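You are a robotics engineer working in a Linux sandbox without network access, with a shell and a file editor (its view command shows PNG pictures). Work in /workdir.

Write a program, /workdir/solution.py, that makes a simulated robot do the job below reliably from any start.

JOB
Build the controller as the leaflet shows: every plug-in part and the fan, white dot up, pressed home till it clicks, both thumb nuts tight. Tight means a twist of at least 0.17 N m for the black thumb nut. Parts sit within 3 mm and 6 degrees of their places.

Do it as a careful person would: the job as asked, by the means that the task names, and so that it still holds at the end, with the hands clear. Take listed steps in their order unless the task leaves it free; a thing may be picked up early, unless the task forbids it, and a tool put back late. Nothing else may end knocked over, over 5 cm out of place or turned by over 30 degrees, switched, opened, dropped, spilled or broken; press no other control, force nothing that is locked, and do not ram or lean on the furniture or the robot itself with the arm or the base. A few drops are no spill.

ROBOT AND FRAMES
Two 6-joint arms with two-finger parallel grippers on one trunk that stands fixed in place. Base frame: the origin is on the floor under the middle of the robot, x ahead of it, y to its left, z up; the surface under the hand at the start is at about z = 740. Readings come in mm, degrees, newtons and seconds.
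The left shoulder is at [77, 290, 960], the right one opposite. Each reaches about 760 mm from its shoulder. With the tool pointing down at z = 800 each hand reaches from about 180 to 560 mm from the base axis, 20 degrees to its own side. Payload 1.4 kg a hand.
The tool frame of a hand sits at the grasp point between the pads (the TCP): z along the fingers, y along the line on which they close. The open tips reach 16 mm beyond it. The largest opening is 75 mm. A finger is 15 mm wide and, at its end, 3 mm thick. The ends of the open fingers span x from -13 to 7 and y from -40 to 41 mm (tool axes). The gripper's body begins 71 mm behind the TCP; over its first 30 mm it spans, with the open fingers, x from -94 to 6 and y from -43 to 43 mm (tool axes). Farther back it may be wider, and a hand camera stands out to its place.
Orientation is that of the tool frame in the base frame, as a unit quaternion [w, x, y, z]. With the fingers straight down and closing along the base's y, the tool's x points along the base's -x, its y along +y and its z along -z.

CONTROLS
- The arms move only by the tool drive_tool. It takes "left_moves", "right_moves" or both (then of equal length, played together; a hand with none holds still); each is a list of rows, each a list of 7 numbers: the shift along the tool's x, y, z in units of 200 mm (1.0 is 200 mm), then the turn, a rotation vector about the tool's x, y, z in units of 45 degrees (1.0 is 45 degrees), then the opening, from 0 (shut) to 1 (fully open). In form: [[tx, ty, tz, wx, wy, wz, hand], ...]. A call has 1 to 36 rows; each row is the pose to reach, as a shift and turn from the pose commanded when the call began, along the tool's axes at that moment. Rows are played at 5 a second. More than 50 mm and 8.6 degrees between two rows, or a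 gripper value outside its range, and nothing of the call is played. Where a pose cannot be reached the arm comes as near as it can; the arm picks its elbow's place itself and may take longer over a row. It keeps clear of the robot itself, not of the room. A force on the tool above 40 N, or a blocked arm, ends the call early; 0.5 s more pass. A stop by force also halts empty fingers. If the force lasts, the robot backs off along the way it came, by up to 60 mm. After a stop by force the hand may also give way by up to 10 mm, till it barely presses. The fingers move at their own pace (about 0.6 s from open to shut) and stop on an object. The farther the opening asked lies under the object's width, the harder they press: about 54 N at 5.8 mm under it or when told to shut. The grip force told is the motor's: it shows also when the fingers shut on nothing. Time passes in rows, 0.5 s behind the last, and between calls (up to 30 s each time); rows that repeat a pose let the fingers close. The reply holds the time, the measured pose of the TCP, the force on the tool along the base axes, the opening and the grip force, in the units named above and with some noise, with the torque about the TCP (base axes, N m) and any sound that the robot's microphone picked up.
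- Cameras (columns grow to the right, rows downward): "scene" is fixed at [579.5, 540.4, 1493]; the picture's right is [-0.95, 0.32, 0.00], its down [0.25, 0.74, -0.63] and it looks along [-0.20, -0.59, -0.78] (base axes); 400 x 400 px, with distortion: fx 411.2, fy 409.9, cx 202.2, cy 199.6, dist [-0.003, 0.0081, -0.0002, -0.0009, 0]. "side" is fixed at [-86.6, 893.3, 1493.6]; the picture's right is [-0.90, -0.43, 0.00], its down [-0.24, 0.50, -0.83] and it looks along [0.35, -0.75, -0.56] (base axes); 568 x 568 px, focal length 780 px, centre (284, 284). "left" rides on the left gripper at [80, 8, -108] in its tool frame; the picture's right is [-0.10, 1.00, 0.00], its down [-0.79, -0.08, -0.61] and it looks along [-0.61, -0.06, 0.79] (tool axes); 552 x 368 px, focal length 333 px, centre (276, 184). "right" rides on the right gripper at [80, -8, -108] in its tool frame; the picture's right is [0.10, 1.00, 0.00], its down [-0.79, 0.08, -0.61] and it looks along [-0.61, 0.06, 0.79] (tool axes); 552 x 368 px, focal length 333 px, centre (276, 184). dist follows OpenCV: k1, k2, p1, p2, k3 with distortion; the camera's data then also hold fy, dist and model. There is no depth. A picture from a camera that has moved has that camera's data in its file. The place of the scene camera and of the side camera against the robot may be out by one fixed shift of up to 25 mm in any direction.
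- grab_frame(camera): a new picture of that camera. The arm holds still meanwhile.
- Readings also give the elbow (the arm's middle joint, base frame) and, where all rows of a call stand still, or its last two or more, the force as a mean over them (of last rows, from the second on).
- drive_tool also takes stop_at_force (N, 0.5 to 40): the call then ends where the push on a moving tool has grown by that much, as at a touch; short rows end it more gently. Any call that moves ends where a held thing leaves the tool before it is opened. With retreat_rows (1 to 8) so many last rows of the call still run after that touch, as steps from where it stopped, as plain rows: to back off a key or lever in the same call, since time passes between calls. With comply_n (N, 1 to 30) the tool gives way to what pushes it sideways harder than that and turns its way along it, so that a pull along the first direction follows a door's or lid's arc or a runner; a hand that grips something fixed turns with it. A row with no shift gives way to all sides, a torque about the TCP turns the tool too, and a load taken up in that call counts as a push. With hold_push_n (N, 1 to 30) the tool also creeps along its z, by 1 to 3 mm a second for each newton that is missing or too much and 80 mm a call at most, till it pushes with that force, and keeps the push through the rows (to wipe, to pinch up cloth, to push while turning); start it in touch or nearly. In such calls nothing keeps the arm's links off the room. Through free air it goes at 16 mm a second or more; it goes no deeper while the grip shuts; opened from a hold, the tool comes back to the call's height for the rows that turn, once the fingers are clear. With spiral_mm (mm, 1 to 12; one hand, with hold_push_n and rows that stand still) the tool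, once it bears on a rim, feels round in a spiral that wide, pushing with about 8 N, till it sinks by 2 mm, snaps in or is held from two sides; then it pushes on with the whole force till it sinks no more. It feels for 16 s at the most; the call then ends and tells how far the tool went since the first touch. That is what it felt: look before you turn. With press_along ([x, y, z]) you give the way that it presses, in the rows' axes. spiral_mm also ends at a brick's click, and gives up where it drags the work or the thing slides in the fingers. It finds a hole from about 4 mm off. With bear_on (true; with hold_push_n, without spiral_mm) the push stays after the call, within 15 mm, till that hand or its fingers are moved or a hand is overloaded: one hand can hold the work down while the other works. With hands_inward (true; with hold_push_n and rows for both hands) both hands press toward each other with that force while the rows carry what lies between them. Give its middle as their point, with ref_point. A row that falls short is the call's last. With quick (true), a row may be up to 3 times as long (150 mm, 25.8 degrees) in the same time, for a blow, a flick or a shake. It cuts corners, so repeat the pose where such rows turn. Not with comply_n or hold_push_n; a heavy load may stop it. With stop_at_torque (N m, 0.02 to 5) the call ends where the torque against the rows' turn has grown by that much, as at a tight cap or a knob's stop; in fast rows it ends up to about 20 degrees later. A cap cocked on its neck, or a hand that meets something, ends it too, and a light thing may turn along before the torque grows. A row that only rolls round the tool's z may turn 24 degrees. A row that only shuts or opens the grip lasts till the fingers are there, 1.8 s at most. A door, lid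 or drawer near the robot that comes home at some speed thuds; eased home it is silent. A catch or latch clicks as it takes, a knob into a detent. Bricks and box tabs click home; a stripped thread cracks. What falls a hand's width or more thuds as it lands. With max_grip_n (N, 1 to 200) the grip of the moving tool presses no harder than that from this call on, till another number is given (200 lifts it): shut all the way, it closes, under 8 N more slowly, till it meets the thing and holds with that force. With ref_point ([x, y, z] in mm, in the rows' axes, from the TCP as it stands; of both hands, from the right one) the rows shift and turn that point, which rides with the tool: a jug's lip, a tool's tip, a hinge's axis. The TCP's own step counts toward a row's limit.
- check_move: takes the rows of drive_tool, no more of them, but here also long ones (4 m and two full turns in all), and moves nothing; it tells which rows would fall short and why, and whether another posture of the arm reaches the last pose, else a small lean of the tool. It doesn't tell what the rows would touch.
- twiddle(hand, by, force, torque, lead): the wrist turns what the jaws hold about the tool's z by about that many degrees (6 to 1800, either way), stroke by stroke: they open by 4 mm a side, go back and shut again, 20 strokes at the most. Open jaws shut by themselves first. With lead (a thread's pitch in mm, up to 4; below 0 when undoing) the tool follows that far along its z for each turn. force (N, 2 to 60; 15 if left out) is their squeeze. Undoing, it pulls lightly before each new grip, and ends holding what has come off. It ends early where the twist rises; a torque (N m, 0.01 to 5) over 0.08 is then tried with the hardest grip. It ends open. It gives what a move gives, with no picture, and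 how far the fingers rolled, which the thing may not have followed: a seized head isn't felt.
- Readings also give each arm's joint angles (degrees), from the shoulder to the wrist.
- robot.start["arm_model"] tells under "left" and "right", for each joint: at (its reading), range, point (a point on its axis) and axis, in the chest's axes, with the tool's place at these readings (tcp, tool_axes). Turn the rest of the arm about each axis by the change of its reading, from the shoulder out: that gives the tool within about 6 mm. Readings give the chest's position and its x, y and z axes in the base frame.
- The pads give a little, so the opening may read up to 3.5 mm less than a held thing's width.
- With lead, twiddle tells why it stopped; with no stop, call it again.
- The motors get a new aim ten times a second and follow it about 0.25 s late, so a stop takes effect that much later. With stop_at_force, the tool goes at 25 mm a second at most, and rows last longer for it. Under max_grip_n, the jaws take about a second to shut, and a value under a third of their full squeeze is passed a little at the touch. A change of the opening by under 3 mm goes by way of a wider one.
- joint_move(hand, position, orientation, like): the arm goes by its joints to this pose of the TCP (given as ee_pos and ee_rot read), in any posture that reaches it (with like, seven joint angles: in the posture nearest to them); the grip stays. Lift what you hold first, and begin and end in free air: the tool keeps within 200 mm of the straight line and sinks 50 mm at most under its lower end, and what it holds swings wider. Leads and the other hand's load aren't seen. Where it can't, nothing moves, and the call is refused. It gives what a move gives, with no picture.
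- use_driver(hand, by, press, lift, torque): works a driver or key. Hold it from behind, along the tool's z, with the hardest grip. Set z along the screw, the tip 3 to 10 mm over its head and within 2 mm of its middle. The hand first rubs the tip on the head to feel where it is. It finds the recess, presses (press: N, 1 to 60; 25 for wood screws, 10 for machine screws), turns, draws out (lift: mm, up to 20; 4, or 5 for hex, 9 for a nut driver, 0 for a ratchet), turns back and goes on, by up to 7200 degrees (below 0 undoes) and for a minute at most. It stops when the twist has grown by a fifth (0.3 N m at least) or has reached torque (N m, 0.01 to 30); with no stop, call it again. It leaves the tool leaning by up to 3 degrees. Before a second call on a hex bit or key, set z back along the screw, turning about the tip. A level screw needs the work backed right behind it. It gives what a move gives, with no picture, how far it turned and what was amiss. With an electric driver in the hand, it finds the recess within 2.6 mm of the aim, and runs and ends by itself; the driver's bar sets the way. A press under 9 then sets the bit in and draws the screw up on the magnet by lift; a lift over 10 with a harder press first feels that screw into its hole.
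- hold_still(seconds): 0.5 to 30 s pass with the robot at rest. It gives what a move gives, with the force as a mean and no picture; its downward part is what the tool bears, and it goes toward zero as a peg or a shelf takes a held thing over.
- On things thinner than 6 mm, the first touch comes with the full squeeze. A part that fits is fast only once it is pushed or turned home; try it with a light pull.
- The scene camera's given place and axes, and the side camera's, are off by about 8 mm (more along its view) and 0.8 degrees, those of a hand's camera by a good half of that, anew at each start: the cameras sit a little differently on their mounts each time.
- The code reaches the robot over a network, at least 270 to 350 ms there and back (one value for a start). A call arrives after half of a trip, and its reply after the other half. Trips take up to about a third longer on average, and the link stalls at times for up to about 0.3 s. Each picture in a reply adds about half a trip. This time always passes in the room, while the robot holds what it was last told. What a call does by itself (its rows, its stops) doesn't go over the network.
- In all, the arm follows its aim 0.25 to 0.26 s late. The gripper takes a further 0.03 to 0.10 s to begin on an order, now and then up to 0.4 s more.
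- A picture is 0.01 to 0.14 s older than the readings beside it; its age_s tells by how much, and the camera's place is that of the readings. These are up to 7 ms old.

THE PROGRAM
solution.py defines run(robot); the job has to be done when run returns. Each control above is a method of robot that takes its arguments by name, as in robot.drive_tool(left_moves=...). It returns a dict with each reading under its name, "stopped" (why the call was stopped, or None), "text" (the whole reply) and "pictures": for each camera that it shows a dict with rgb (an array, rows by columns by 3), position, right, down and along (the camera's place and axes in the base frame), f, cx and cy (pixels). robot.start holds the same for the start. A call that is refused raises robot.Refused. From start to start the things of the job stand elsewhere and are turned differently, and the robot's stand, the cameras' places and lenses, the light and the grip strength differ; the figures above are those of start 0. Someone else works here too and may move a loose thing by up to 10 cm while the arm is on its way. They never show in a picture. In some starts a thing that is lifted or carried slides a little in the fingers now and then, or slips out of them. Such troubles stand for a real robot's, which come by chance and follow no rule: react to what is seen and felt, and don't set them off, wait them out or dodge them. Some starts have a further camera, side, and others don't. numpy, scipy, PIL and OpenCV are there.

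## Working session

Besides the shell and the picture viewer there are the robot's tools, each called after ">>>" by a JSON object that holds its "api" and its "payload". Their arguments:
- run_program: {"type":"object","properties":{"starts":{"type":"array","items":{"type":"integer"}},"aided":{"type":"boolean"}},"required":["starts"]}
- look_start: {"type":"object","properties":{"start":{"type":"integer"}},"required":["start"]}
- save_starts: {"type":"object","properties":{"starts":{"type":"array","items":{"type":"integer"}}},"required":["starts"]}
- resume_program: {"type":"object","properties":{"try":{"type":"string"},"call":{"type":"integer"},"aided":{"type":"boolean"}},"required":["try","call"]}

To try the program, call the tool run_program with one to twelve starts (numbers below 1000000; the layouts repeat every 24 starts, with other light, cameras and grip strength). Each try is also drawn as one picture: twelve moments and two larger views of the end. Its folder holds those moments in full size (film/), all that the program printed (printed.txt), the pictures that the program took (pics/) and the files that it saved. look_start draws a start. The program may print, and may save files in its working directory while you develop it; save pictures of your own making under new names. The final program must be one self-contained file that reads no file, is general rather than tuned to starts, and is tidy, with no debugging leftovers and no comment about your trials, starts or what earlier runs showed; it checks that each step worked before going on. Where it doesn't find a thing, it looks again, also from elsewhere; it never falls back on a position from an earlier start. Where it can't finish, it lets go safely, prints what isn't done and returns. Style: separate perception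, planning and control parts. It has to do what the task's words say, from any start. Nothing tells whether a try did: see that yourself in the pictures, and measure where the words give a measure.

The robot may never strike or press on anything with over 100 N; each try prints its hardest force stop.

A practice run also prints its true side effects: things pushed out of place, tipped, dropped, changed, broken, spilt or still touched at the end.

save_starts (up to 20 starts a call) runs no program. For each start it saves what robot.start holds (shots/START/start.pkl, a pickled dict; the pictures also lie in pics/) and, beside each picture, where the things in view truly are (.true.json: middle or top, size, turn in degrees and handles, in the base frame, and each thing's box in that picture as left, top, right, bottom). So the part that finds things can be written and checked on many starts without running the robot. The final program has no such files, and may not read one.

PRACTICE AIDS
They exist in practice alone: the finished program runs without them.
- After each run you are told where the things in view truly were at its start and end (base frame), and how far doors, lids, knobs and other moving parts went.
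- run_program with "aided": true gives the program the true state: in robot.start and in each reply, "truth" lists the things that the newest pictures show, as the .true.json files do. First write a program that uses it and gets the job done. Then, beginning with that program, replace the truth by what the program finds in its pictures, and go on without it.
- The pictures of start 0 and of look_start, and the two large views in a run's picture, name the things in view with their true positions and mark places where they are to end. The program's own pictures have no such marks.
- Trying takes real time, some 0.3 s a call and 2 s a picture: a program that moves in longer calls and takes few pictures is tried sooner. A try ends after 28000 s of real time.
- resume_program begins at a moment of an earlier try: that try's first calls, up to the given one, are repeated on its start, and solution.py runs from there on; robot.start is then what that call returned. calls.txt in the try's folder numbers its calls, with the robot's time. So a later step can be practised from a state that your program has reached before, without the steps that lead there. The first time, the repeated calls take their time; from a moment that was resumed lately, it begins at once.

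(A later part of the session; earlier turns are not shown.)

```bash
cd /workdir/dev; cat src/75_arms.py
```

```text
class Arms:
    """Moves the hands through free air, one at a time, and takes their pictures."""

    def __init__(self, robot):
        self.link, self.world = Link(robot), World()
        self.planner = Planner(self.world)
        self.hands = {name: Hand(self.link, self.world, name) for name in HANDS}
        self.busy = HANDS[0]

    def calibrate(self, hand):
        """Finds how the camera sits on the hand."""
        eye, support = locate_camera(Picture(self.link.robot.start['pictures'][hand.name]), hand.name, hand.width)
        if support < 0.5:
            self.park(hand)
            eye, support = max((eye, support), locate_camera(hand.picture(), hand.name, hand.width), key=lambda found: found[1])
        hand.arm.eye = eye

    def go(self, hand, T, opening=None):
        end = hand.arm.joints_for(T)
        if not end.any():
            raise Mishap('a pose is out of reach')
        hand.opening = hand.opening if opening is None else opening
        hand.relax()
        if not hand.follow(self.planner.route(hand.name, joints_for(hand.name, hand.aim), end, max(hand.opening, hand.width))):
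            raise Mishap('a hand was stopped on its way')
        hand.relax()

    def reach(self, hand, T, opening=None):
        """Goes to a pose from which straight moves are to follow."""
        self.go(hand, T, opening)
        if hand.miss(T) > 30:
            raise Mishap('a hand did not get where it was sent')

    def park(self, hand):
        side = SIDE[hand.name]
        T = pose(rz(50 * side) @ DOWN, (230, 480 * side, 960))
        if hand.miss(T) > 60:
            self.go(hand, T)

    def use(self, name):
        """That hand, once the other one is out of its way."""
        self.park(self.hands[HANDS[1 - HANDS.index(name)]])
        self.busy = name
        return self.hands[name]

    def look(self, hand):
        picture = hand.picture()
        self.world.observe(picture)
        return picture


class Scout:
    """Takes the cameras to where things are to be seen."""

    # Poses of the left hand that show its half of the table: x, y, z, pitch, yaw.
    TOURS = (((220, 230, 970, 5, 5), (300, 200, 990, 0, 45), (470, 320, 960, -27, 0), (460, 240, 950, -10, 30), (450, 160, 950, -7, 20),
              (270, 80, 950, 15, 20)),
             ((250, 400, 930, 5, 40), (400, 400, 930, -10, 40), (520, 330, 930, -25, -20), (510, 140, 930, -20, -30),
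              (380, 250, 920, 0, -40), (370, 60, 920, 0, -50), (260, 170, 930, 15, -30)))

    def __init__(self, arms):
        self.arms, self.world, self.finder = arms, arms.world, Finder(arms.world)
        self.fruitless = []

    def tour(self, stops):
        pictures = []
        for name in sorted(HANDS, key=lambda name: name != self.arms.busy):
            hand, side = self.arms.use(name), SIDE[name]
            for x, y, z, pitch, yaw in stops:
                self.arms.go(hand, pose(rz(yaw * side) @ ry(pitch) @ DOWN, (x, y * side, z)), 0)
                pictures.append(self.arms.look(hand))
        return pictures

    def views(self, point, distance, count, earlier=()):
        """The earlier pictures of a place, and more of it from other sides than these and the last fruitless ones."""
        pictures = list(earlier)
        for _ in range(count):
            cameras = [picture.camera for picture in pictures + self.fruitless[-3:]]
            name, tool = self.arms.planner.viewpoint(point, distance, cameras, self.arms.busy)
            if name:
                hand = self.arms.use(name)
                self.arms.go(hand, tool, 0)
                pictures.append(self.arms.look(hand))
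        return pictures

    def survey(self):
        """Looks over the whole table and enters all that is on it."""
        world, finder, pictures = self.world, self.finder, []
        for stops in self.TOURS:
            pictures += self.tour(stops)
            if finder.set_up(pictures):
                break
        else:
            raise Defeat('the base, the board, the bridge or the holders were not found')
        finder.find_fixtures(pictures)
        unclear = []
        for name in ('fan', 'nut', 'processor', 'driver', 'fuse', 'relay', 'terminal', 'spacer'):
            for sighting in finder.sightings(pictures, KINDS[name]):
                if sighting.clear and world.lacks(KINDS[name]):
                    finder.enter(Thing(KINDS[name], None), sighting)
                else:
                    unclear.append((KINDS[name], sighting.middle))
        for kind, point in unclear:
            if world.lacks(kind):
                self.examine(Thing(kind, None), point)
        return True

    def confirm(self, thing, distance):
        """Whether a new picture, or a second one, shows the thing where it is thought to be."""
        thing.confirmed, pictures = False, []
        for _ in range(2):
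            pictures = pictures if thing.confirmed else self.views(thing.middle, distance, 1, pictures)
        return thing.confirmed

    def examine(self, thing, point):
        """Looks closely at a place; True if the thing is there. Then the world holds its pose."""
        if thing.kind.large:
            return self.confirm(thing, 250)
        self.world.forget(thing)
        pictures = []
        for count in (2, 1):
            pictures = self.views(point, 190, count, pictures)
            best = self.finder.identify(pictures, thing.kind, point, True)
            if not best.clear and pictures:
                best = max([best, *self.finder.sightings(pictures, thing.kind)], key=lambda sighting: sighting.merit)
            if best.clear and np.linalg.norm(best.middle - point) < 25:
                self.finder.enter(thing, best, pictures[-1])
                self.fruitless.clear()
                return True
            if best.merit < 0.4:
                break
            point, pictures = best.middle, pictures if np.linalg.norm(best.middle - point) < 25 else pictures[-1:]
        self.fruitless += pictures[:2]
        return False

    def search(self, thing):
        """Looks for a thing that is not where it was thought to be: round that place first, then everywhere."""
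        for stops in [None] * (thing.pose is not None) + list(self.TOURS):
            if thing not in self.world.assembly():
                self.world.forget(thing)
            pictures = self.tour(stops) if stops else self.views(np.r_[thing.middle[:2], TABLE_TOP + 20], 300, 3)
            if thing.kind.large:
                if self.finder.relocate(pictures, thing) and self.examine(thing, thing.middle):
                    return True
            elif any(self.examine(thing, sighting.middle) for sighting in self.finder.sightings(pictures, thing.kind)[:3]
                     if sighting.merit > (0.3 if stops else 0.7)):
                return True
        return False

    def update(self, thing):
        return self.examine(thing, thing.middle) or self.search(thing)

    def retrieve(self, thing):
        """Looks for a thing that has slipped out of the fingers, first right under where it was held."""
        under = np.r_[thing.middle[:2], self.world.ground(thing.middle[:2]) + thing.shape.middle[2]]
        return not thing.kind.large and self.examine(thing, under) or self.search(thing)

    def fetch(self, kind, place):
        """A loose thing of that kind that has just been seen; above all one that is in the way at its place."""
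        world = self.world
        for thing in [thing for thing in world.things if thing.misses > 1 and not thing.kind.large and thing.kind is not kind]:
            self.update(thing)
        loose = [thing for thing in world.of_kind(kind.name) if not thing.built_in]
        thing = min(loose, key=lambda thing: (np.linalg.norm(thing.middle[:2] - place) > 25, len(thing.failures)), default=Thing(kind, None))
        if not (self.update(thing) if loose else self.search(thing)):
            raise Mishap(f'no {kind.name} was found')
        return thing


class Fitter:
    """Takes things up and puts them in place."""

    TIGHT = 0.3
    THREAD_PITCH, THREAD_START, TURNING_PLAY = 1.0, 6.0, 12.0

    def __init__(self, arms):
        self.arms, self.world, self.planner, self.link = arms, arms.world, arms.planner, arms.link
        self.hand = self.thing = self.origin = self.width = None
        self.heading = 0.0

    def grip(self, transfer):
        hand, thing = self.arms.use(transfer.hand), transfer.thing
        self.hand, self.thing, self.width = hand, thing, transfer.width

        def tool():
            return thing.pose @ transfer.approach

        thing.failures.append((hand.name, tool()))
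        self.arms.reach(hand, raised(tool(), HOVER), transfer.opening)
        self.arms.look(hand)
        if thing.misses:
            raise Mishap(f'the {thing.kind.name} is no longer there')
        if hand.move(raised(tool(), 14), 1) > 6 or not hand.line(tool(), 8) or hand.miss(tool()) > 7 or hand.settle(tool()) > 5:
            raise Mishap(f'the hand did not get round the {thing.kind.name}')
        hand.set_opening(0)
        if hand.width > transfer.widest:
            hand.set_opening(hand.width + 2 * FINGER_PLAY)
            hand.move(raised(hand.pose, 3), 1)
            hand.set_opening(0)
        if not self.width - 4.5 < hand.width < transfer.widest:
            hand.set_opening(max(transfer.opening, hand.width + 2 * FINGER_PLAY))
            raise Mishap(f'the fingers missed the {thing.kind.name}')
        thing.failures.pop()
        self.origin, self.width = (thing.pose @ transfer.take, hand.pose), max(self.width, hand.width)
        self.world.take(thing, hand.name, inv(hand.pose) @ thing.pose @ transfer.take, inv(transfer.grasp))

    def drag(self, thing, name, tool, move):
        """Draws a thing along under the shut fingertips."""
        hand, approach = self.arms.use(name), inv(thing.pose) @ tool
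        self.arms.reach(hand, raised(tool, HOVER), 0)
        self.arms.look(hand)
        if thing.misses or hand.move(shift(z=5) @ thing.pose @ approach, 1) > 6:
            raise Mishap(f'the hand did not get to the {thing.kind.name}')
        hand.push(3, [np.eye(4)] * 7)
        hand.push(3, steps_to(np.eye(4), shift(*move), 2, 1))
        self.world.put(thing, shift(*move) @ thing.pose, spread(8, 8, 1, 1, 1, 10))
        thing.failures.clear()
        self.lift(hand)

    def lift(self, hand):
        """Raises a hand; over the posts, so far that its load is clear of them."""
        load, rise = self.world.load_of(hand.name), HOVER
        if load:
            corners = apply(inv(self.world.one('base').pose) @ hand.pose @ load.grip, load.shape.corners)
            if any((corners[:, :2].min(0) < post).all() and (corners[:, :2].max(0) > post).all() for post in POSTS):
                rise = max(POST_TOP + 12 - corners[:, 2].min(), 5)
        hand.move(raised(hand.pose, rise), 6)

    def let_go(self, T):
        """Opens the hand without a jerk, and leaves the thing at T."""
        hand = self.hand
        self.world.put(self.thing, T, spread(1, 1, 1.5, 1, 1, 0.01 if self.thing.kind.round else 2))
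        hand.play([shift(z=0.3) @ hand.reading])
        hand.set_opening(self.width + 2 * FINGER_PLAY + 4 * self.thing.kind.round)
        self.lift(hand)

    def tool_at(self, T, height):
        return shift(z=height) @ T @ inv(self.thing.grip)

    def height_over(self, T):
        return (self.hand.pose @ self.thing.grip)[2, 3] - T[2, 3]

    def offset_from(self, T):
        return (self.hand.pose @ self.thing.grip - T)[:2, 3]

    def sight(self):
        """The line from the hand's camera to the load. Along it the pictures tell least."""
        return unit((self.hand.pose @ self.thing.grip - self.hand.pose @ self.hand.arm.eye)[:3, 3])

    def scatter(self, rank, pitch):
        """An offset out of a widening pattern that is drawn out along the line of sight."""
        ahead = unit(self.sight()[:2])
        along, across = pitch * np.sqrt(rank) * rz(137.5 * rank)[:2, 0]
        return 1.5 * along * ahead + across * ahead[::-1] * [-1, 1]

    def draw_up(self, T, height):
        self.hand.move(shift(z=height - self.height_over(T)) @ self.hand.pose, 2.5, 8)

    def set_down(self, place, tool):
        """Sets the load down as nearly at the place as can be; `tool` is a pose there that the hand is known to reach."""
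        hand = self.hand
        self.arms.reach(hand, self.tool_at(self.planner.landing(hand.name, self.thing, place, tool, self.width), 25))
        self.arms.look(hand)
        T = self.planner.landing(hand.name, self.thing, place, tool, self.width)
        if hand.move(self.tool_at(T, 12), 4) > 12 or hand.move(self.tool_at(T, 4), 5, 10) > 12:
            self.thing.failures.append((hand.name, self.tool_at(T, 0)))
            raise Mishap(f'the {self.thing.kind.name} could not be set down')
        hand.push(4, [np.eye(4)] * 7)
        self.let_go(hand.pose @ self.thing.grip)

    def put_down_here(self):
        """Lowers whatever is still held till it rests, and lets go."""
        if self.thing and self.thing.hand:
            for _ in range(4):
                self.hand.push(4, [np.eye(4)] * 20)
            self.let_go(self.hand.pose @ self.thing.grip)

    def align(self, place, height):
        """Brings the load over its place, which is looked at anew."""
        hand = self.hand
        for _ in range(3):
            hand.move(self.tool_at(place(), height), 1.5)
            self.arms.look(hand)
            if not self.planner.suits(hand.name, self.thing, place(), self.width):
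                raise Mishap(f'the {self.thing.kind.name} sits badly in the fingers')
            if hand.miss(self.tool_at(place(), height)) < 2:
                break
        if not any(thing.confirmed or not thing.misses for thing in self.world.assembly()):
            raise Mishap('the controller is no longer there')
        if hand.settle(self.tool_at(place(), height), 0.6) > 5:
            raise Mishap(f'the hand did not get to the place of the {self.thing.kind.name}')

    def plug_in(self, step, place):
        """Presses the load into its socket till it clicks."""
        hand, clicks = self.hand, self.link.clicks
        for rank, spiral in ((0, 3), (0, 4.5), (1, 4.5), (3, 4.5), (2, 4.5)):
            aside = shift(*self.scatter(rank, 1.3))
            self.align(lambda: aside @ place(), step.rim + 4)
            hand.push(25, spiral_mm=spiral)
            if self.link.clicks == clicks and self.height_over(place()) + hand.give < 2.5:
                hand.push(30, [np.eye(4)] * 10)
            if self.link.clicks > clicks:
                return
            self.draw_up(place(), step.rim + 5)
        raise Mishap(f'the {self.thing.kind.name} did not click home')

    def wiggle(self, centre, size, turning):
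        """Presses the load down lightly while moving it to and fro across the centre, so that it finds and follows a post."""
        here, moves = self.hand.pose @ self.thing.grip, []
        offset, yaw = centre[:2, 3] - here[:2, 3], wrap(yaw_of(centre) - yaw_of(here))
        for row in range(20):
            self.heading += 11
            share, swing = min(row / 3, 0.7), size * np.sin(np.pi * max(row - 1, 0) / 4.5)
            turn = turning * (share * yaw + 0.6 * swing * np.sin(2.3 * self.heading * RAD))
            moves.append(shift(*share * offset + swing * rz(self.heading)[:2, 0]) @ about(rz(turn), here[:3, 3]))
        self.hand.push(4, moves)

    def slip_on(self, step, place, bottom=0.0):
        """Lowers the load over the posts, down to `bottom`. Where it lands on them or beside them, it tries again a little aside.

        The height at which it lands tells where it is along the line of sight; once it has caught a post, that tells more."""
        turning, centre, rank = self.thing.kind.large, np.zeros(2), 0
        for landing in range(24):
            aside, turn = centre + self.scatter(rank, 0.7), pose(rz(0.4 * turning * np.sqrt(rank) * np.sin(1.7 * rank)))

            def target():
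                return shift(*aside) @ place() @ turn

            self.align(target, step.rim + 4)
            height, stuck, caught, beside = step.rim, 0, False, False
            while height > bottom + step.play / 2 and stuck < (6 if caught else 1) and not beside:
                self.wiggle(target(), 1.6 + 0.4 * stuck, turning)
                height, before = self.height_over(place()), height
                stuck, beside = stuck + 1 if height > before - 1 else 0, np.linalg.norm(self.offset_from(place())) > 7
                caught = height < step.rim - 3.5 and not beside
                aside = aside + 0.3 * caught * self.offset_from(target())
            if caught and height < bottom + step.play + 1:
                return
            if landing == 0 and self.thing.kind.colour == IVORY and not beside:
                centre = np.clip(height + 0.8 - step.rim, -3, 4) * 0.7 * self.sight()[:2] / min(self.sight()[2], -0.7)
            centre, rank = (aside, 0) if caught and rank else (centre, rank + 1)
            self.draw_up(place(), step.rim + 5)
        raise Mishap(f'the {self.thing.kind.name} did not go onto the posts')

    def roll_range(self, step):
        low, high = self.planner.roll_range(self.hand.name, self.thing, shift(z=step.rim + 10) @ step.goal(self.world))
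        if high - low < 50:
            raise Mishap('the wrist has no room to turn the nut')
        return low, high

    def screw_down(self, seat, low, high):
        """Turns a nut that sits on its thread, in strokes between the wrist's limits, till it is tight."""
        hand, grip, frictions = self.hand, self.thing.grip, []
        axis = flat(*(hand.pose @ grip)[:2, 3], seat[2, 3], yaw_of(seat))

        def present_angle():
            return low - 30 + (yaw_of(inv(axis) @ hand.pose @ grip) - low + 30) % 360

        def tool(yaw, sink=0.0):
            return shift(z=max(height - sink, -0.5)) @ axis @ pose(rz(yaw)) @ inv(grip)

        def turn_to(end, press=0.0, **options):
            nonlocal height, angle
            yaws = np.linspace(angle, end, int((angle - end) / 8) + 2)[1:]
            free = hand.play([hand.reading_at(tool(yaw, press + (angle - yaw) / 360 * self.THREAD_PITCH)) for yaw in yaws], **options)
            end = end if free else present_angle()
            height, angle = max(height + (end - angle) / 360 * self.THREAD_PITCH, -0.5), end
            return free

        def make_room():
            nonlocal angle
            if angle < low + 8:
                hand.opening = self.width + 2 * self.TURNING_PLAY
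                way = [tool(yaw, -3) for yaw in np.linspace(angle, high, int((high - angle) / 8) + 2)]
                hand.play([hand.reading_at(T) for T in (tool(angle), tool(angle), *way, tool(high))])
                if hand.settle(tool(high), 1, 3) > 5:
                    raise Mishap('the hand did not get round the nut')
                hand.set_opening(0)
                angle = high
                if not self.width - 4.5 < hand.width < self.width + 3:
                    raise Mishap('the fingers missed the nut')

        height, angle = self.height_over(seat), present_angle()
        for stroke in range(int(2.5 * 360 * self.THREAD_START / self.THREAD_PITCH / (high - low))):
            make_room()
            if turn_to(low, 1.5 * (stroke == 0), stop_at_torque=0.15):
                frictions.append(hand.torque)
                continue
            for _ in range(16):
                make_room()
                turn_to(angle - 5)
                hand.play([hand.aim] * 3)
                if hand.torque > self.TIGHT + max(np.median(frictions or [0.1]), 0):
                    return
        raise Mishap('the nut did not get tight')

    def tighten(self, step):
        """Makes the held nut tight. Whatever happens, it is left on its post."""
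        try:
            self.screw_down(step.goal(self.world), *self.roll_range(step))
        finally:
            self.let_go(step.goal(self.world))

    def mount(self, step, turn):
        """Takes the load to its place, turned by one of its symmetries, makes it fast there and lets go."""
        hand, turn = self.hand, pose(rz(self.roll_range(step)[1])) if step.screwed else turn

        def place():
            return step.goal(self.world) @ turn

        self.thing.failures.append((hand.name, self.tool_at(place(), 0)))
        self.arms.reach(hand, self.tool_at(place(), step.rim + 18))
        if step.screwed:
            self.slip_on(step, place, self.THREAD_START)
            self.tighten(step)
        elif step.on_posts:
            self.slip_on(step, place)
            hand.push(5)
            self.let_go(place())
        else:
            self.plug_in(step, place)
            self.let_go(place())
        self.arms.look(hand)

    def is_empty(self):
        """Whether the shut fingers have lost their load; in place of a nut they may hold its post."""
        return self.hand.width < (self.width / 2 if self.thing.kind.round else 1.5)

    def recover(self):
        """Ends a failed attempt with the hand empty and in free air. Returns the thing if it has slipped out."""
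        hand, thing, lost = self.hand, self.thing, None
        if hand and thing.hand and self.is_empty():
            thing.pose, lost = hand.pose @ thing.grip, thing
            self.world.forget(thing)
            hand.set_opening(hand.width + 2 * FINGER_PLAY)
        for hand in self.arms.hands.values():
            if hand.pose[2, 3] < TABLE_TOP + 110 or self.world.load_of(hand.name):
                self.lift(hand)
        if thing and thing.hand:
            self.set_down(*self.origin)
        return lost
```

```bash
cd /workdir/dev; cat src/80_job.py; cat src/45_search.py; cat log.py; cat lib.py
```

```text
# ======================================================================================================================
# The job
# ======================================================================================================================

class Job:
    ATTEMPTS = 14
    RISKY = 8.5

    def __init__(self, robot):
        self.arms = Arms(robot)
        self.world, self.scout, self.fitter = self.arms.world, Scout(self.arms), Fitter(self.arms)
        self.open_steps = list(LEAFLET)

    def prepare(self):
        for hand in self.arms.hands.values():
            self.arms.calibrate(hand)
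        self.persist(self.scout.survey)

    def build(self):
        while self.open_steps:
            self.persist(functools.partial(self.attempt, self.open_steps[0]))
            self.open_steps.pop(0)

    def persist(self, action):
        """Repeats an action till it tells that it has worked, and makes good after each mishap."""
        trouble = 'a thing did not come to sit in its place'
        for _ in range(self.ATTEMPTS):
            try:
                if action():
                    return
            except Mishap as mishap:
                trouble = str(mishap)
                print(f'Trying again: {trouble}.')
                self.recover()
        raise Defeat(trouble)

    def attempt(self, step):
        """Brings a thing one stage nearer to its place; True once it is seen or felt to sit there."""
        world, thing = self.world, self.scout.fetch(step.kind, step.goal(self.world)[:2, 3])
        if step.is_begun(world, thing):
            self.finish_nut(step, thing)
        elif not (step.loose and step.is_met(world, thing) or self.carry(step, thing)):
            return False
        world.build_in(thing, world.one(step.parent), step.seat)
        return True

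    def carry(self, step, thing):
        """Takes a thing to its place, or else to where it can be taken better; True if it is in its place."""
        transfer = self.arms.planner.transfer(thing, step)
        drag = (transfer is None or transfer.risk > self.RISKY) and not thing.kind.large and self.arms.planner.drag(thing)
        if drag:
            self.fitter.drag(thing, *drag)
            return False
        if transfer is None:
            thing.failures.append((HANDS[0], np.eye(4)))
            raise Mishap(f'there is no way to take the {step.kind.name}')
        self.fitter.grip(transfer)
        self.fitter.lift(self.fitter.hand)
        if not transfer.final:
            self.fitter.set_down(transfer.target @ transfer.leave, transfer.target @ transfer.leave @ transfer.grasp)
            return False
        self.fitter.mount(step, transfer.leave)
        if step.loose and not thing.confirmed:
            self.scout.confirm(thing, 230)
        return not step.loose or thing.misses < 2 and step.is_met(self.world, thing)

    def finish_nut(self, step, nut):
        """Takes hold of a nut that is on its post already, and makes it tight."""
        self.world.put(nut, shift(z=Fitter.THREAD_START / 2) @ step.goal(self.world), spread(1, 1, 2, 0.3, 0.3, 0.01))
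        transfer = self.arms.planner.transfer(nut, step)
        if transfer is None or not transfer.final:
            raise Mishap('there is no way to turn the nut')
        self.fitter.grip(transfer)
        self.fitter.tighten(step)

    def recover(self):
        """Empties the hands, and finds what has been dropped or shifted."""
        for _ in range(3):
            try:
                lost = self.fitter.recover()
                if lost:
                    self.scout.retrieve(lost)
                if self.world.assembly() and all(thing.misses for thing in self.world.assembly()):
                    self.scout.update(self.world.assembly()[-1])
                return
            except Mishap as mishap:
                print(f'While making good: {mishap}.')
        raise Defeat('the hands could not be freed')

    def wind_up(self):
        """Leaves both hands empty and clear of the work."""
        for action in (self.fitter.put_down_here, *[functools.partial(self.arms.park, hand) for hand in self.arms.hands.values()]):
            try:
                action()
            except Mishap as mishap:
                print(f'While clearing the hands: {mishap}.')


def run(robot):
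    job = Job(robot)
    try:
        job.prepare()
        job.build()
    except Exception as reason:  # Whatever has stopped the job, the hands are still to be emptied and cleared.
        print(f'Stopped: {reason}.')
    job.wind_up()
    print('Not done: ' + ', '.join(step.kind.name for step in job.open_steps) if job.open_steps else 'The controller is built.')


# ======================================================================================================================
# Perception: searching pictures for a shape
# ======================================================================================================================

# For each colour: its hue, how far the hue may be off, and the saturation from which a pixel counts.
TINTS = {GREEN: (135, 45, 0.25), YELLOW: (55, 13, 0.55), ORANGE: (30, 14, 0.5), RED: (2, 18, 0.45), PURPLE: (-78, 38, 0.25),
         BLUE: (-143, 24, 0.33)}


def likeness(picture, stuff):
    """How much each pixel looks like the stuff, from -1 to 1."""
    if stuff not in picture.likenesses:
        light = np.log(picture.smooth + 10)
        warm, lime = (light @ np.array([[1, 0], [-0.5, 0.866], [-0.5, -0.866]], np.float32)).transpose(2, 0, 1)
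        saturation = np.hypot(warm, lime)
        if stuff in TINTS:
            hue, play, least = TINTS[stuff]
            like = np.minimum((saturation - least) / (0.35 * least), (play - np.abs(wrap(np.arctan2(lime, warm) / RAD - hue))) / 4)
        else:
            grey = light.mean(2)
            coarse = cv2.medianBlur(cv2.resize(grey * picture.free, None, fx=0.25, fy=0.25, interpolation=cv2.INTER_AREA), 5)
            around = cv2.morphologyEx(coarse, cv2.MORPH_CLOSE, cv2.getStructuringElement(cv2.MORPH_ELLIPSE, (31, 31)))
            dark = (cv2.resize(around, grey.shape[::-1]) - grey - 0.62) / 0.25
            like = np.minimum(-dark if stuff == WHITE else dark, (0.45 - saturation) / 0.15)
        picture.likenesses[stuff] = np.clip(like, -1, 1).astype(np.float32)
    return picture.likenesses[stuff]


class TopView:
    """A grid of square cells over the part of the table that some pictures show. They are redrawn into it as seen from above."""

    def __init__(self, pictures, cell, middle=(525, 0), reach=(355, 560)):
        self.pictures, self.cell = pictures, cell
        axes = [np.arange(at - half, at + half, cell) for at, half in zip(middle, reach)]
        self.xy = np.stack(np.meshgrid(*axes, indexing='ij'), -1).astype(np.float32)
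        x, y, w, h = cv2.boundingRect(np.any([self.pixels(picture, TABLE_TOP)[1] for picture in pictures], 0).astype(np.uint8))
        self.xy = self.xy[y:y + max(h, 3), x:x + max(w, 3)].copy()
        self.allowed = np.ones(self.xy.shape[:2], bool)

    def pixels(self, picture, height):
        """Where the picture shows each cell at that height (a number or a map), and whether it does."""
        points = np.dstack([self.xy, np.broadcast_to(np.float32(height), self.xy.shape[:2])])
        to_camera = inv(picture.camera).astype(np.float32)
        points = cv2.transform(points, to_camera[:3])
        pixels = points[..., :2] * (picture.f / np.maximum(points[..., 2:], 1)) + picture.centre.astype(np.float32)
        shown = cv2.remap(picture.free, pixels, None, cv2.INTER_LINEAR, borderValue=0) > 0.99
        return pixels, shown & (points[..., 2] > 60)

    def mean(self, maps, height):
        """The mean of the pictures' maps in each cell; it is drawn toward 0 where few pictures show the cell."""
        total, count = 0.0, 0.3
        for picture, values in zip(self.pictures, maps):
            pixels, shown = self.pixels(picture, height)
            total, count = total + shown * sample(values, pixels), count + shown
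        return (total / count).astype(np.float32)

    def peaks(self, score, apart, count):
        """The allowed cells with the highest peaks of the score above 0, some way apart."""
        score, found = score * (self.allowed & (score >= cv2.dilate(score, np.ones((3, 3))))), []
        while len(found) < count and score.max() > 0:
            i, j = np.unravel_index(score.argmax(), score.shape)
            found.append((i, j))
            cv2.circle(score, (int(j), int(i)), int(apart / self.cell), 0, -1)
        return found


@functools.lru_cache(None)
def top_edges(shape, tilt, spacing):
    """The edges of a tilted shape that show from above: points, outward directions, and the stuffs inside and outside."""
    half, distance = int(shape.radius / spacing * 4) + 8, 3000
    picture = Picture(dict(rgb=np.zeros((2 * half, 2 * half, 3)), f=distance / spacing * 4, cx=half, cy=half,
                           right=(1, 0, 0), down=(0, -1, 0), along=(0, 0, -1), position=(0, 0, distance)))
    T = resting(shape, ry(tilt), 0, 0, 0)
    outline = Outline(picture, shape, inv(picture.camera) @ T, spacing=4, margin=2)
    normal = outline.locate(inv(picture.camera) @ T)[2]
    return apply(T, outline.points), np.arctan2(-normal[:, 1], normal[:, 0]) / RAD, outline.inside, outline.outside


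def sweep(view, shape, ground, tilt=0, yaws=(0, 360), count=1):
    """Tries a shape in every cell and turn against the edges in the pictures. Returns the best (score, pose)."""
    points, directions, insides, outsides = top_edges(shape, tilt, max(shape.radius / 14, 1.5 * view.cell))
    levels = (np.round(points[:, 2] / (3 * view.cell)) * 3 * view.cell).tolist()
    contrasts = list(map(tuple, CONTRAST[insides, outsides].tolist()))
    pad = int(shape.radius / view.cell) + 2
    lights = [np.log(cv2.GaussianBlur(picture.rgb, (0, 0), 0.5 * view.cell) + 10) for picture in view.pictures]

    @functools.lru_cache(None)
    def falls(level):
        found = []
        for picture, light in zip(view.pictures, lights):
            pixels, shown = view.pixels(picture, ground + level)
            shown = cv2.erode(shown.astype(np.uint8), np.ones((3, 3)))
            x, y, w, h = cv2.boundingRect(shown)
            if w:
                part = np.s_[y:y + h, x:x + w]
                top = sample(light, pixels[part])
                found.append((part, shown[part], *[-cv2.Sobel(top, -1, k, 1 - k) / 4 for k in (0, 1)]))
        return found

    @functools.lru_cache(None)
    def response(level, contrast, direction):
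        total, seen = np.zeros((2,) + view.xy.shape[:2], np.float32)
        for part, shown, along_x, along_y in falls(level):
            fall = cv2.addWeighted(along_x, np.cos(direction * RAD), along_y, np.sin(direction * RAD), 0)
            fall = cv2.transform(fall, np.array([contrast])) if any(contrast) else cv2.transform(np.abs(fall), np.full((1, 3), 1 / 3))
            total[part] += shown * (np.clip(fall / 0.25, -0.2, 1) - 0.3)
            seen[part] += shown
        return cv2.copyMakeBorder(total / (seen + 0.3), pad, pad, pad, pad, cv2.BORDER_CONSTANT)

    rows, columns = view.xy.shape[:2]
    best, best_yaw = np.zeros((2, rows, columns), np.float32)
    for yaw in np.arange(*yaws, 1.8 * view.cell / shape.radius / RAD):
        score = np.zeros_like(best)
        cells = np.round(points @ rz(yaw)[:2].T / view.cell).astype(int) + pad
        for (i, j), level, contrast, direction in zip(cells.tolist(), levels, contrasts, (np.round((directions + yaw) / 30) % 12 * 30).tolist()):
            score += response(level, contrast, direction)[i:i + rows, j:j + columns]
        best_yaw[score > best] = yaw
        np.maximum(best, score, out=best)
    ground = np.broadcast_to(ground, best.shape)
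    return [(best[cell] / len(points), resting(shape, rz(best_yaw[cell]) @ ry(tilt), *view.xy[cell], ground[cell]))
            for cell in view.peaks(best, shape.radius / 2, count)]


@functools.lru_cache(None)
def attitudes(kind, leaning):
    """Rotations in which a kind of thing may lie, and whether each rests on a flat side."""
    found, period = [], 360 / len(kind.symmetries)
    for tilt in (0, 15, 35, 55, 75, 90, 110, 135, 160, 180):
        for azimuth in np.arange(0, period, 90 / round(4 * np.sin(tilt * RAD))) if tilt % 180 else [0]:
            level = tilt % 90 == 0 and azimuth % 90 == 0
            if level or leaning:
                found += [(rz(yaw) @ ry(tilt) @ rz(azimuth), level) for yaw in np.arange(0, 360 if tilt % 180 else period, 10 if level else 18)]
    return [np.array(column) for column in zip(*found)]


def agreement(picture, evidence, kind, turns, point, reach=10):
    """How well the colours in a picture suit a thing at the point: a score for each turn and each shift in the picture.

    `evidence` holds the picture's likeness to each stuff. Also returns the shifts for steps along x, y and z."""
    shape, to_camera = kind.shape, inv(picture.camera)
    cell, centre = shape.radius / 15, apply(to_camera, point)
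    at, scale, half = picture.project(centre), picture.f / centre[2] * cell, 17
    steps = np.arange(-half - reach, half + reach + 1)
    pixels = at + scale * np.stack(np.meshgrid(steps, steps), -1)
    shown = picture.shows(pixels)

    def cells(points):
        return (picture.project(apply(to_camera, points)) - at) / scale

    labels = np.zeros((len(turns), 2 * half + 1, 2 * half + 1), np.uint8)
    solids = sorted(shape.solids, key=lambda solid: solid.corners[:, 2].mean())
    corners = [np.round((cells((solid.corners - shape.middle) @ turns.transpose(0, 2, 1) + point) + half) * 24).astype(np.int32) for solid in solids]
    for k, from_above in enumerate(turns[:, :, 2] @ (picture.camera[:3, 3] - point) > 0):
        canvas = np.zeros((6 * half + 1,) * 2, np.uint8)
        for solid, outline in list(zip(solids, corners))[::1 if from_above else -1]:
            cv2.fillConvexPoly(canvas, cv2.convexHull(outline[k]), BLACK if solid.stuff == HOLE else solid.stuff, shift=3)
        labels[k] = canvas[::3, ::3]

    score = 0
    for stuff, values in evidence.items():
        window = np.maximum(sample(values, pixels), -0.3 if stuff == BLUE else -1) * shown * (1 if stuff == kind.colour else 0.6)
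        patches = np.lib.stride_tricks.sliding_window_view(window.astype(np.float32), labels.shape[1:]).reshape((2 * reach + 1) ** 2, -1)
        score = score + (labels == stuff).reshape(len(turns), -1).astype(np.float32) @ patches.T
    area = (labels == kind.colour).sum((1, 2)).mean()
    return score.reshape(-1, 2 * reach + 1, 2 * reach + 1) / area, cells(point + np.eye(3))


def best_attitudes(pictures, evidences, kind, point, grounds, leaning):
    """The poses near the point that suit the colours in the pictures best: (score, pose, whether it rests on a flat side).

    `grounds` are the height of the surface at the point and the least one near it, down to which a leaning thing may reach."""
    shape, (turns, level) = kind.shape, attitudes(kind, leaning)
    steps = np.arange(-9, 10) * shape.radius / 15
    offsets = np.array(list(itertools.product(steps, steps, (0, 3, 6, 9))), np.float32)
    rise = (np.where(level, *grounds) - point[2] - ((shape.corners - shape.middle) @ turns[:, 2].T).min(0)).astype(np.float32)
    total = np.zeros((len(turns), len(offsets)), np.float32) - 0.05 * (offsets[:, 2] > 0) - 0.04 * ~level[:, None]
    for picture, evidence in zip(pictures, evidences):
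        score, shifts = agreement(picture, evidence, kind, turns, point)
        reach = score.shape[1] // 2
        column, row = (np.clip(offsets @ along + rise[:, None] * along[2] + reach + 0.5, 0, 2 * reach).astype(int)
                       for along in shifts.T.astype(np.float32))
        total += score[np.arange(len(turns))[:, None], row, column] / len(pictures)
    scores, places = total.max(1), point + offsets[total.argmax(1)] + rise[:, None] * UP
    found = []
    for group, count in ((level, 3), (~level, 14)):
        merit = np.where(group, scores, -np.inf)
        for _ in range(count):
            k = merit.argmax()
            if merit[k] > max(scores.max() - 0.3, -0.05):
                found.append((scores[k], pose(turns[k], places[k] - turns[k] @ shape.middle), level[k]))
            merit[np.einsum('nij,sij->ns', turns, turns[k] @ kind.symmetries[:, :3, :3]).max(1) > 1 + 2 * np.cos(28 * RAD)] = -np.inf
    return found


import sys, os, traceback
LOG=open('log.txt','w');STATE=dict(calls=0,truth=None,job=None,pics=[],cpu=time.process_time())
def say(*a): print(*a,file=LOG,flush=True)
def short(r,h):
    t=' '.join(l for l in r['text'].splitlines() if not any(l.startswith(k) for k in('left_','right_','chest','clock','truth')))
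    t=re.sub(r"(left|right) joints allow a turn about the tool's z of: \[[^]]*\]|stopped in row.*|the (left|right) tool went since the first touch:",'',t)
    t=re.sub(r'stops so far: \d+, the hardest at','max',t)
    return f"F{np.round(r[h+'_wrist_force']).astype(int)} Tz{r[h+'_ft_torque'][2]} w{r[h+'_grip_width']} {re.sub(r'stopped in row|; the commanded.*','',r['stopped'] or '')} {' '.join(t.split())[:150]}"
def true_of(name,near):
    c=[x for x in STATE['truth'] or [] if kind_of(x)==name]
    return min(c,key=lambda x:np.linalg.norm(np.array(x['centre'])-near)) if c else None
def vs_truth(th,P=None):
    W=STATE['job'].world;P=th.pose if P is None else P;m=apply(P,th.shape.middle);x=true_of(th.kind.name,m)
    if not x: return ''
    return f" [err {(m-x['centre']).round(1)} y{0 if th.kind.round else wrap(yaw_of(P)-x['yaw'],360/len(th.kind.symmetries)):.0f} t{angle_between(P[:3,2],UP):.0f}/{x['tilt']:.0f}]"
def hook(cls,name,before=None,after=None):
    f=getattr(cls,name)
    def g(self,*a,**k):
        if before: before(self,*a,**k)
        r=f(self,*a,**k)
        if after: after(self,r,*a,**k)
        return r
    setattr(cls,name,g)
def _call(s,r,name,**k):
    STATE['calls']+=1
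    h='left' if 'left_moves' in k else 'right'
    if (r['stopped'] and 'spiral_mm' not in k) or 'out of reach' in r['text'] or 'thud' in r['text']: say(f'   ! c{STATE["calls"]}',short(r,h))
hook(Link,'call',after=_call)
def _picture(self):
    import types
    robot=self.link.robot;r=robot.grab_frame(camera=self.name);STATE['calls']+=1;STATE['truth']=r.get('truth');STATE['data']=r['pictures'][self.name]
    self.link.robot=types.SimpleNamespace(grab_frame=lambda camera:r)
    try: return _old_picture(self)
    finally: self.link.robot=robot
_old_picture=Hand.picture;Hand.picture=_picture
def _observe(s,fits,p):
    if hasattr(p,'logged'): return
    p.logged=1;load=s.load_of(p.hand)
    d=STATE['data'];STATE['pics'].append(dict(call=STATE['calls'],hand=p.hand,opening=p.opening,camera=p.camera,truth=STATE['truth'],joints=p.joints,eye=s.arms[p.hand].eye,
        data={k:(np.asarray(v) if k!='rgb' else cv2.imencode('.png',np.asarray(v))[1]) for k,v in d.items() if k in('rgb','f','cx','cy','right','down','along','position')},
        things=[(t.kind.name,t.pose if not t.hand else p.camera@inv(s.arms[p.hand].eye)@t.grip,t.hand,t.built_in) for t in s.things]))
    say(f'   look#{len(STATE["pics"])-1} c{STATE["calls"]} {p.hand[0]}',' '.join(f'{"*" if t.hand else ""}{t.kind.name[:3]}{f.support*100:.0f}'+(f'/{f.surprise:.0f}' if f.surprise>9 else '') for t,f in fits.items()),
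        vs_truth(load,p.camera@inv(s.arms[p.hand].eye)@load.grip) if load else '')
hook(World,'observe',after=_observe)
hook(Finder,'identify',after=lambda s,r,pics,kind,pt,lean: lean and say(f'   identify {kind.name} {pt.round()} -> {r.middle.round()} merit {r.merit:.2f} tilt {angle_between(r.pose[:3,2],UP):.0f}'))
hook(Finder,'enter',after=lambda s,r,th,si,p=None: say(f'  enter {th.kind.name} {th.middle.round()} m{si.merit:.2f}',vs_truth(th)))
hook(Scout,'search',before=lambda s,th: say('  SEARCH',th.kind.name),after=lambda s,r,th: say('  search ->',r))
hook(Arms,'calibrate',after=lambda s,r,h: say('eye',h.name,twist(inv(camera_mount(h.name))@h.arm.eye)))
hook(Arms,'go',after=lambda s,r,h,T,o=None: h.miss(T)>10 and say(f'   go miss {h.miss(T):.0f}',T[:3,3].round(),h.joints.round()))
def _pick(s,tr):
    T=tr.thing.pose@tr.approach;say(f'  pick c{STATE["calls"]} {tr.hand} final={tr.final} w{tr.width} at{T[:3,3].round()} lean{angle_between(T[:3,2],-UP):.0f} q{s.world.arms[tr.hand].joints_for(T).round()} grasp{tr.grasp[:3,3].round(1)}'+f' open{tr.opening-tr.width:.0f} risk{tr.risk:.1f}'+('' if tr.final else f' to{tr.target[:3,3].round()} tilt{angle_between(tr.target[:3,2],UP):.0f}'))
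hook(Fitter,'grip',before=_pick)
hook(World,'take',after=lambda s,r,th,h,found,planned: say(f'   shut w{STATE["job"].arms.hands[h].width} off',twist(found@inv(planned))[:3].round(1),vs_truth(th)))
def _push(s,r,force,*a,**k):
    J=STATE['job'];th=J.world.load_of(s.name);st=J.open_steps[0]
    if th:
        P=inv(st.goal(J.world))@s.pose@th.grip;say(f'    push{force} c{STATE["calls"]}',P[:3,3].round(1),'' if th.kind.round else f'y{wrap(yaw_of(P),90):.1f}',short(r,s.name))
hook(Hand,'push',after=_push)
def _play(s,r,aims,**k):
    J=STATE['job'];th=J.world.load_of(s.name)
    if th and th.kind.name=='nut' and ('stop_at_torque' in k or (len(aims)==3 and aims[0] is aims[1])):
        P=inv(J.open_steps[0].goal(J.world))@s.pose@th.grip;say(f'    turn{len(aims)}',P[:3,3].round(1),short(s.link.reply,s.name))
hook(Hand,'play',after=_play)
hook(Fitter,'drag',before=lambda s,th,n,T,m: say('  DRAG',th.kind.name,n,m.round(),'lean %.0f'%angle_between(T[:3,2],-UP),s.world.arms[n].joints_for(T).round()))
def _mounted(s,r,step,turn):
    say('   left at',min((twist(inv(step.goal(s.world)@y)@s.thing.pose) for y in s.thing.kind.symmetries),key=lambda x:abs(x[5])).round(1),s.thing.confirmed,vs_truth(s.thing))
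hook(Fitter,'mount',after=_mounted)
def _freeze(J):
    W=J.world;ix=lambda t:None if t is None else W.things.index(t)
    return dict(cov=W.cov,arms={h:(a.errors,a.eye) for h,a in W.arms.items()},last=W.last_joints,fix=[([(s.corners,s.stuff) for s in sh.solids],T) for sh,T in W.fixtures],
      rests=[(n,T) for n,(sh,T) in zip(('board','bridge'),W.rests)],left=len(J.open_steps),busy=J.arms.busy,hands={h:(x.opening,x.aim) for h,x in J.arms.hands.items()},
      things=[(t.kind.name,t.pose,t.rows,ix(t.parent),t.seat,t.built_in,t.misses,t.failures) for t in W.things])
def thaw(W,C):
    W.cov,W.last_joints=C['cov'].copy(),dict(C['last'])
    for h,(e,y) in C['arms'].items(): W.arms[h].errors,W.arms[h].eye=e.copy(),y
    W.fixtures=[(Shape([Solid(c[:len(c)//2],c[len(c)//2:],st) for c,st in so]),T) for so,T in C['fix']];W.rests=[(KINDS[n].shape,T) for n,T in C['rests']]
    W.things=[Thing(KINDS[x[0]],x[1]) for x in C['things']]
    for t,x in zip(W.things,C['things']): t.rows,t.parent,t.seat,t.built_in,t.misses,t.failures=x[2],None if x[3] is None else W.things[x[3]],np.eye(4) if x[4] is None else x[4],x[5],x[6],list(x[7])
    for t in W.assembly()[1:]: W.build_in(t,W.one('base'),[s for s in LEAFLET if s.kind is t.kind][0].seat);t.confirmed=True
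def _attempt(s,step):
    say(f'== {step.kind.name} c{STATE["calls"]} t{s.arms.link.reply["clock"]:.0f} cpu{time.process_time()-STATE["cpu"]:.0f}')
    pickle.dump(_freeze(s),open(f'state{STATE["calls"]}.pkl','wb'))
hook(Job,'attempt',before=_attempt)
def _init(s,r,robot): STATE['job']=s;STATE['truth']=robot.start.get('truth')
hook(Job,'__init__',after=_init)
if 'RESUME' in globals():
    def _prepare(s):
        C=pickle.load(open(f'/workdir/runs/{RESUME[0]}/state{RESUME[1]}.pkl','rb'));thaw(s.world,C);STATE['calls']=RESUME[1]
        s.open_steps=LEAFLET[-C['left']:][:RESUME[2]];s.arms.busy=C['busy'];s.arms.link.call('hold_still',seconds=.5)
        for h,(o,a) in C['hands'].items(): s.arms.hands[h].opening,s.arms.hands[h].aim=o,a
    Job.prepare=_prepare
_run=run;_print=print
def print(*a,**k):
    if 'file' in k: return _print(*a,**k)
    _print(*a,**k);say('PRINT',*a)
def run(robot):
    try: _run(robot)
    except Exception: say(traceback.format_exc());_print(traceback.format_exc()[-600:])
    finally:
        say(f'END c{STATE["calls"]} t{STATE["job"].arms.link.reply["clock"]:.0f} cpu{time.process_time()-STATE["cpu"]:.0f}');pickle.dump(STATE['pics'],open('pics.pkl','wb'))
hook(Hand,'set_opening',after=lambda s,r,o,**k: o==0 and not STATE['job'].world.load_of(s.name) and say(f'   close w{s.width}'))
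def _route(s,r,hand,start,end,opening):
    W=s.world;arm,load=W.arms[hand],W.load_of(hand);q=np.vstack([start,r]);k=np.linspace(0,len(q)-1,4*len(q));q=np.array([np.interp(k,np.arange(len(q)),c) for c in q.T]).T
    tools=np.array([arm.true_pose(j) for j in q]);room=clearance(hand_shape(round(opening),3),tools,W.obstacles(),25)
    if load: room=np.minimum(room,clearance(load.shape,tools@load.grip,W.obstacles(),25))
    STATE.setdefault('routes',[]).append(dict(call=STATE['calls'],hand=hand,start=start,end=end,opening=opening,world=_freeze(STATE['job']),load=load and (W.things.index(load),load.grip),room=room.min()))
    if room.min()<min(room[0],room[-1],15)-3: say(f'   ROUTE c{STATE["calls"]} {hand} room {room[0]:.0f}/{room.min():.0f}/{room[-1]:.0f}',start.round(),end.round())
hook(Planner,'route',after=_route)
_run2=run
def run(robot):
    try: _run2(robot)
    finally: pickle.dump(STATE.get('routes'),open('routes.pkl','wb'))
import glob,sys,pickle,time
for _f in sorted(glob.glob('/workdir/dev/src/*.py')): exec(compile(open(_f).read(),_f,'exec'))
from sheet import sheet
from scipy.optimize import least_squares
np.set_printoptions(precision=2,suppress=True,linewidth=170)
def camT(p):
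    R=np.array([p['right'],p['down'],p['along']]).T;u,_,v=np.linalg.svd(R)
    return pose(u@v,p['position'])
def zoom(pic,outs,Xs,s=3,pad=12,bb=None,gamma=.7,size=None):
    ats=[o.locate(X)[1] for o,X in zip(outs,Xs)]
    if bb is None:
        al=np.vstack(ats);lo=np.maximum(al.min(0)-pad,0).astype(int);hi=np.minimum(al.max(0)+pad,[551,367]).astype(int)
    else: lo,hi=np.array(bb[:2]).astype(int).clip(0),np.array(bb[2:]).astype(int)
    im=(255*(pic.rgb[lo[1]:hi[1],lo[0]:hi[0]].clip(0,255)/255)**gamma).astype(np.uint8)
    if size: s=min(size[0]/im.shape[1],size[1]/im.shape[0])
    im=cv2.resize(im,None,fx=s,fy=s,interpolation=cv2.INTER_CUBIC)
    for o,X,at in zip(outs,Xs,ats):
        e=np.abs(o.misfit(X)[0]) if hasattr(o,'found') else np.zeros(len(at));t=o.trust if hasattr(o,'found') else np.ones(len(at))
        for p,ee,tt in zip(at,e,t):
            cv2.circle(im,tuple(int(v) for v in ((p-lo+.5)*s-.5)*16),16,(255,255,0) if ee<.6 and tt>.1 else (255,0,0),-1,cv2.LINE_AA,4)
    return im
DATA=[26,30,32,33,34,36,42,43,45,46]
def data(s): return pickle.load(open(f'/workdir/runs/019_start{s}/data.pkl','rb'))
def crop(rec,P,mm=40,size=110):
    p=Picture(rec['data']);c=apply(inv(rec['camera']),P);u=p.project(c);r=mm*p.f/c[2]
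    M=np.array([[2*r/size,0,u[0]-r],[0,2*r/size,u[1]-r]]);return cv2.warpAffine(rec['data']['rgb'],M,(size,size),flags=cv2.INTER_CUBIC|cv2.WARP_INVERSE_MAP)
def load(s):
    """pictures of a data set as the program would have them, with a fresh world"""
    D=data(s);W=World();P=[]
    for h in HANDS: W.arms[h].eye=D['arms'][h][1]
    for r in D['recs']:
        p=Picture(r['data']);p.hand,p.opening,p.tag,p.truth,p.good_camera=r['hand'],r['opening'],r['tag'],r['truth'],r['camera']
        p.joints=joints_for(p.hand,p.camera@inv(camera_mount(p.hand)));P.append(p)
    return D,W,P
exec(open('/workdir/dev/aid.py').read())
def setup(s):
    D,W,P=load(s);W,cf=pickle.load(open(f'/tmp/setup{s}.pkl','rb'))
    for t in W.things: t.kind=KINDS[t.kind.name];t.shape=t.kind.shape
    W.fixtures=[(TRUNK,np.eye(4))]
    for p,(c,f) in zip(P,cf): p.camera,p.free=c,f
    tw=dict(D['world']);G=W.one('base').pose@inv(tw['base'])
    return D,W,P,G
def mosaic(P,cell=2,z=745):
    V=TopView(P,cell);tot=0;n=1e-6
    for p in P:
        px,sh=V.pixels(p,z);tot=tot+sample(p.rgb,px)*sh[...,None];n=n+sh[...,None]
    return V,np.ascontiguousarray((tot/n).astype(np.uint8))
```

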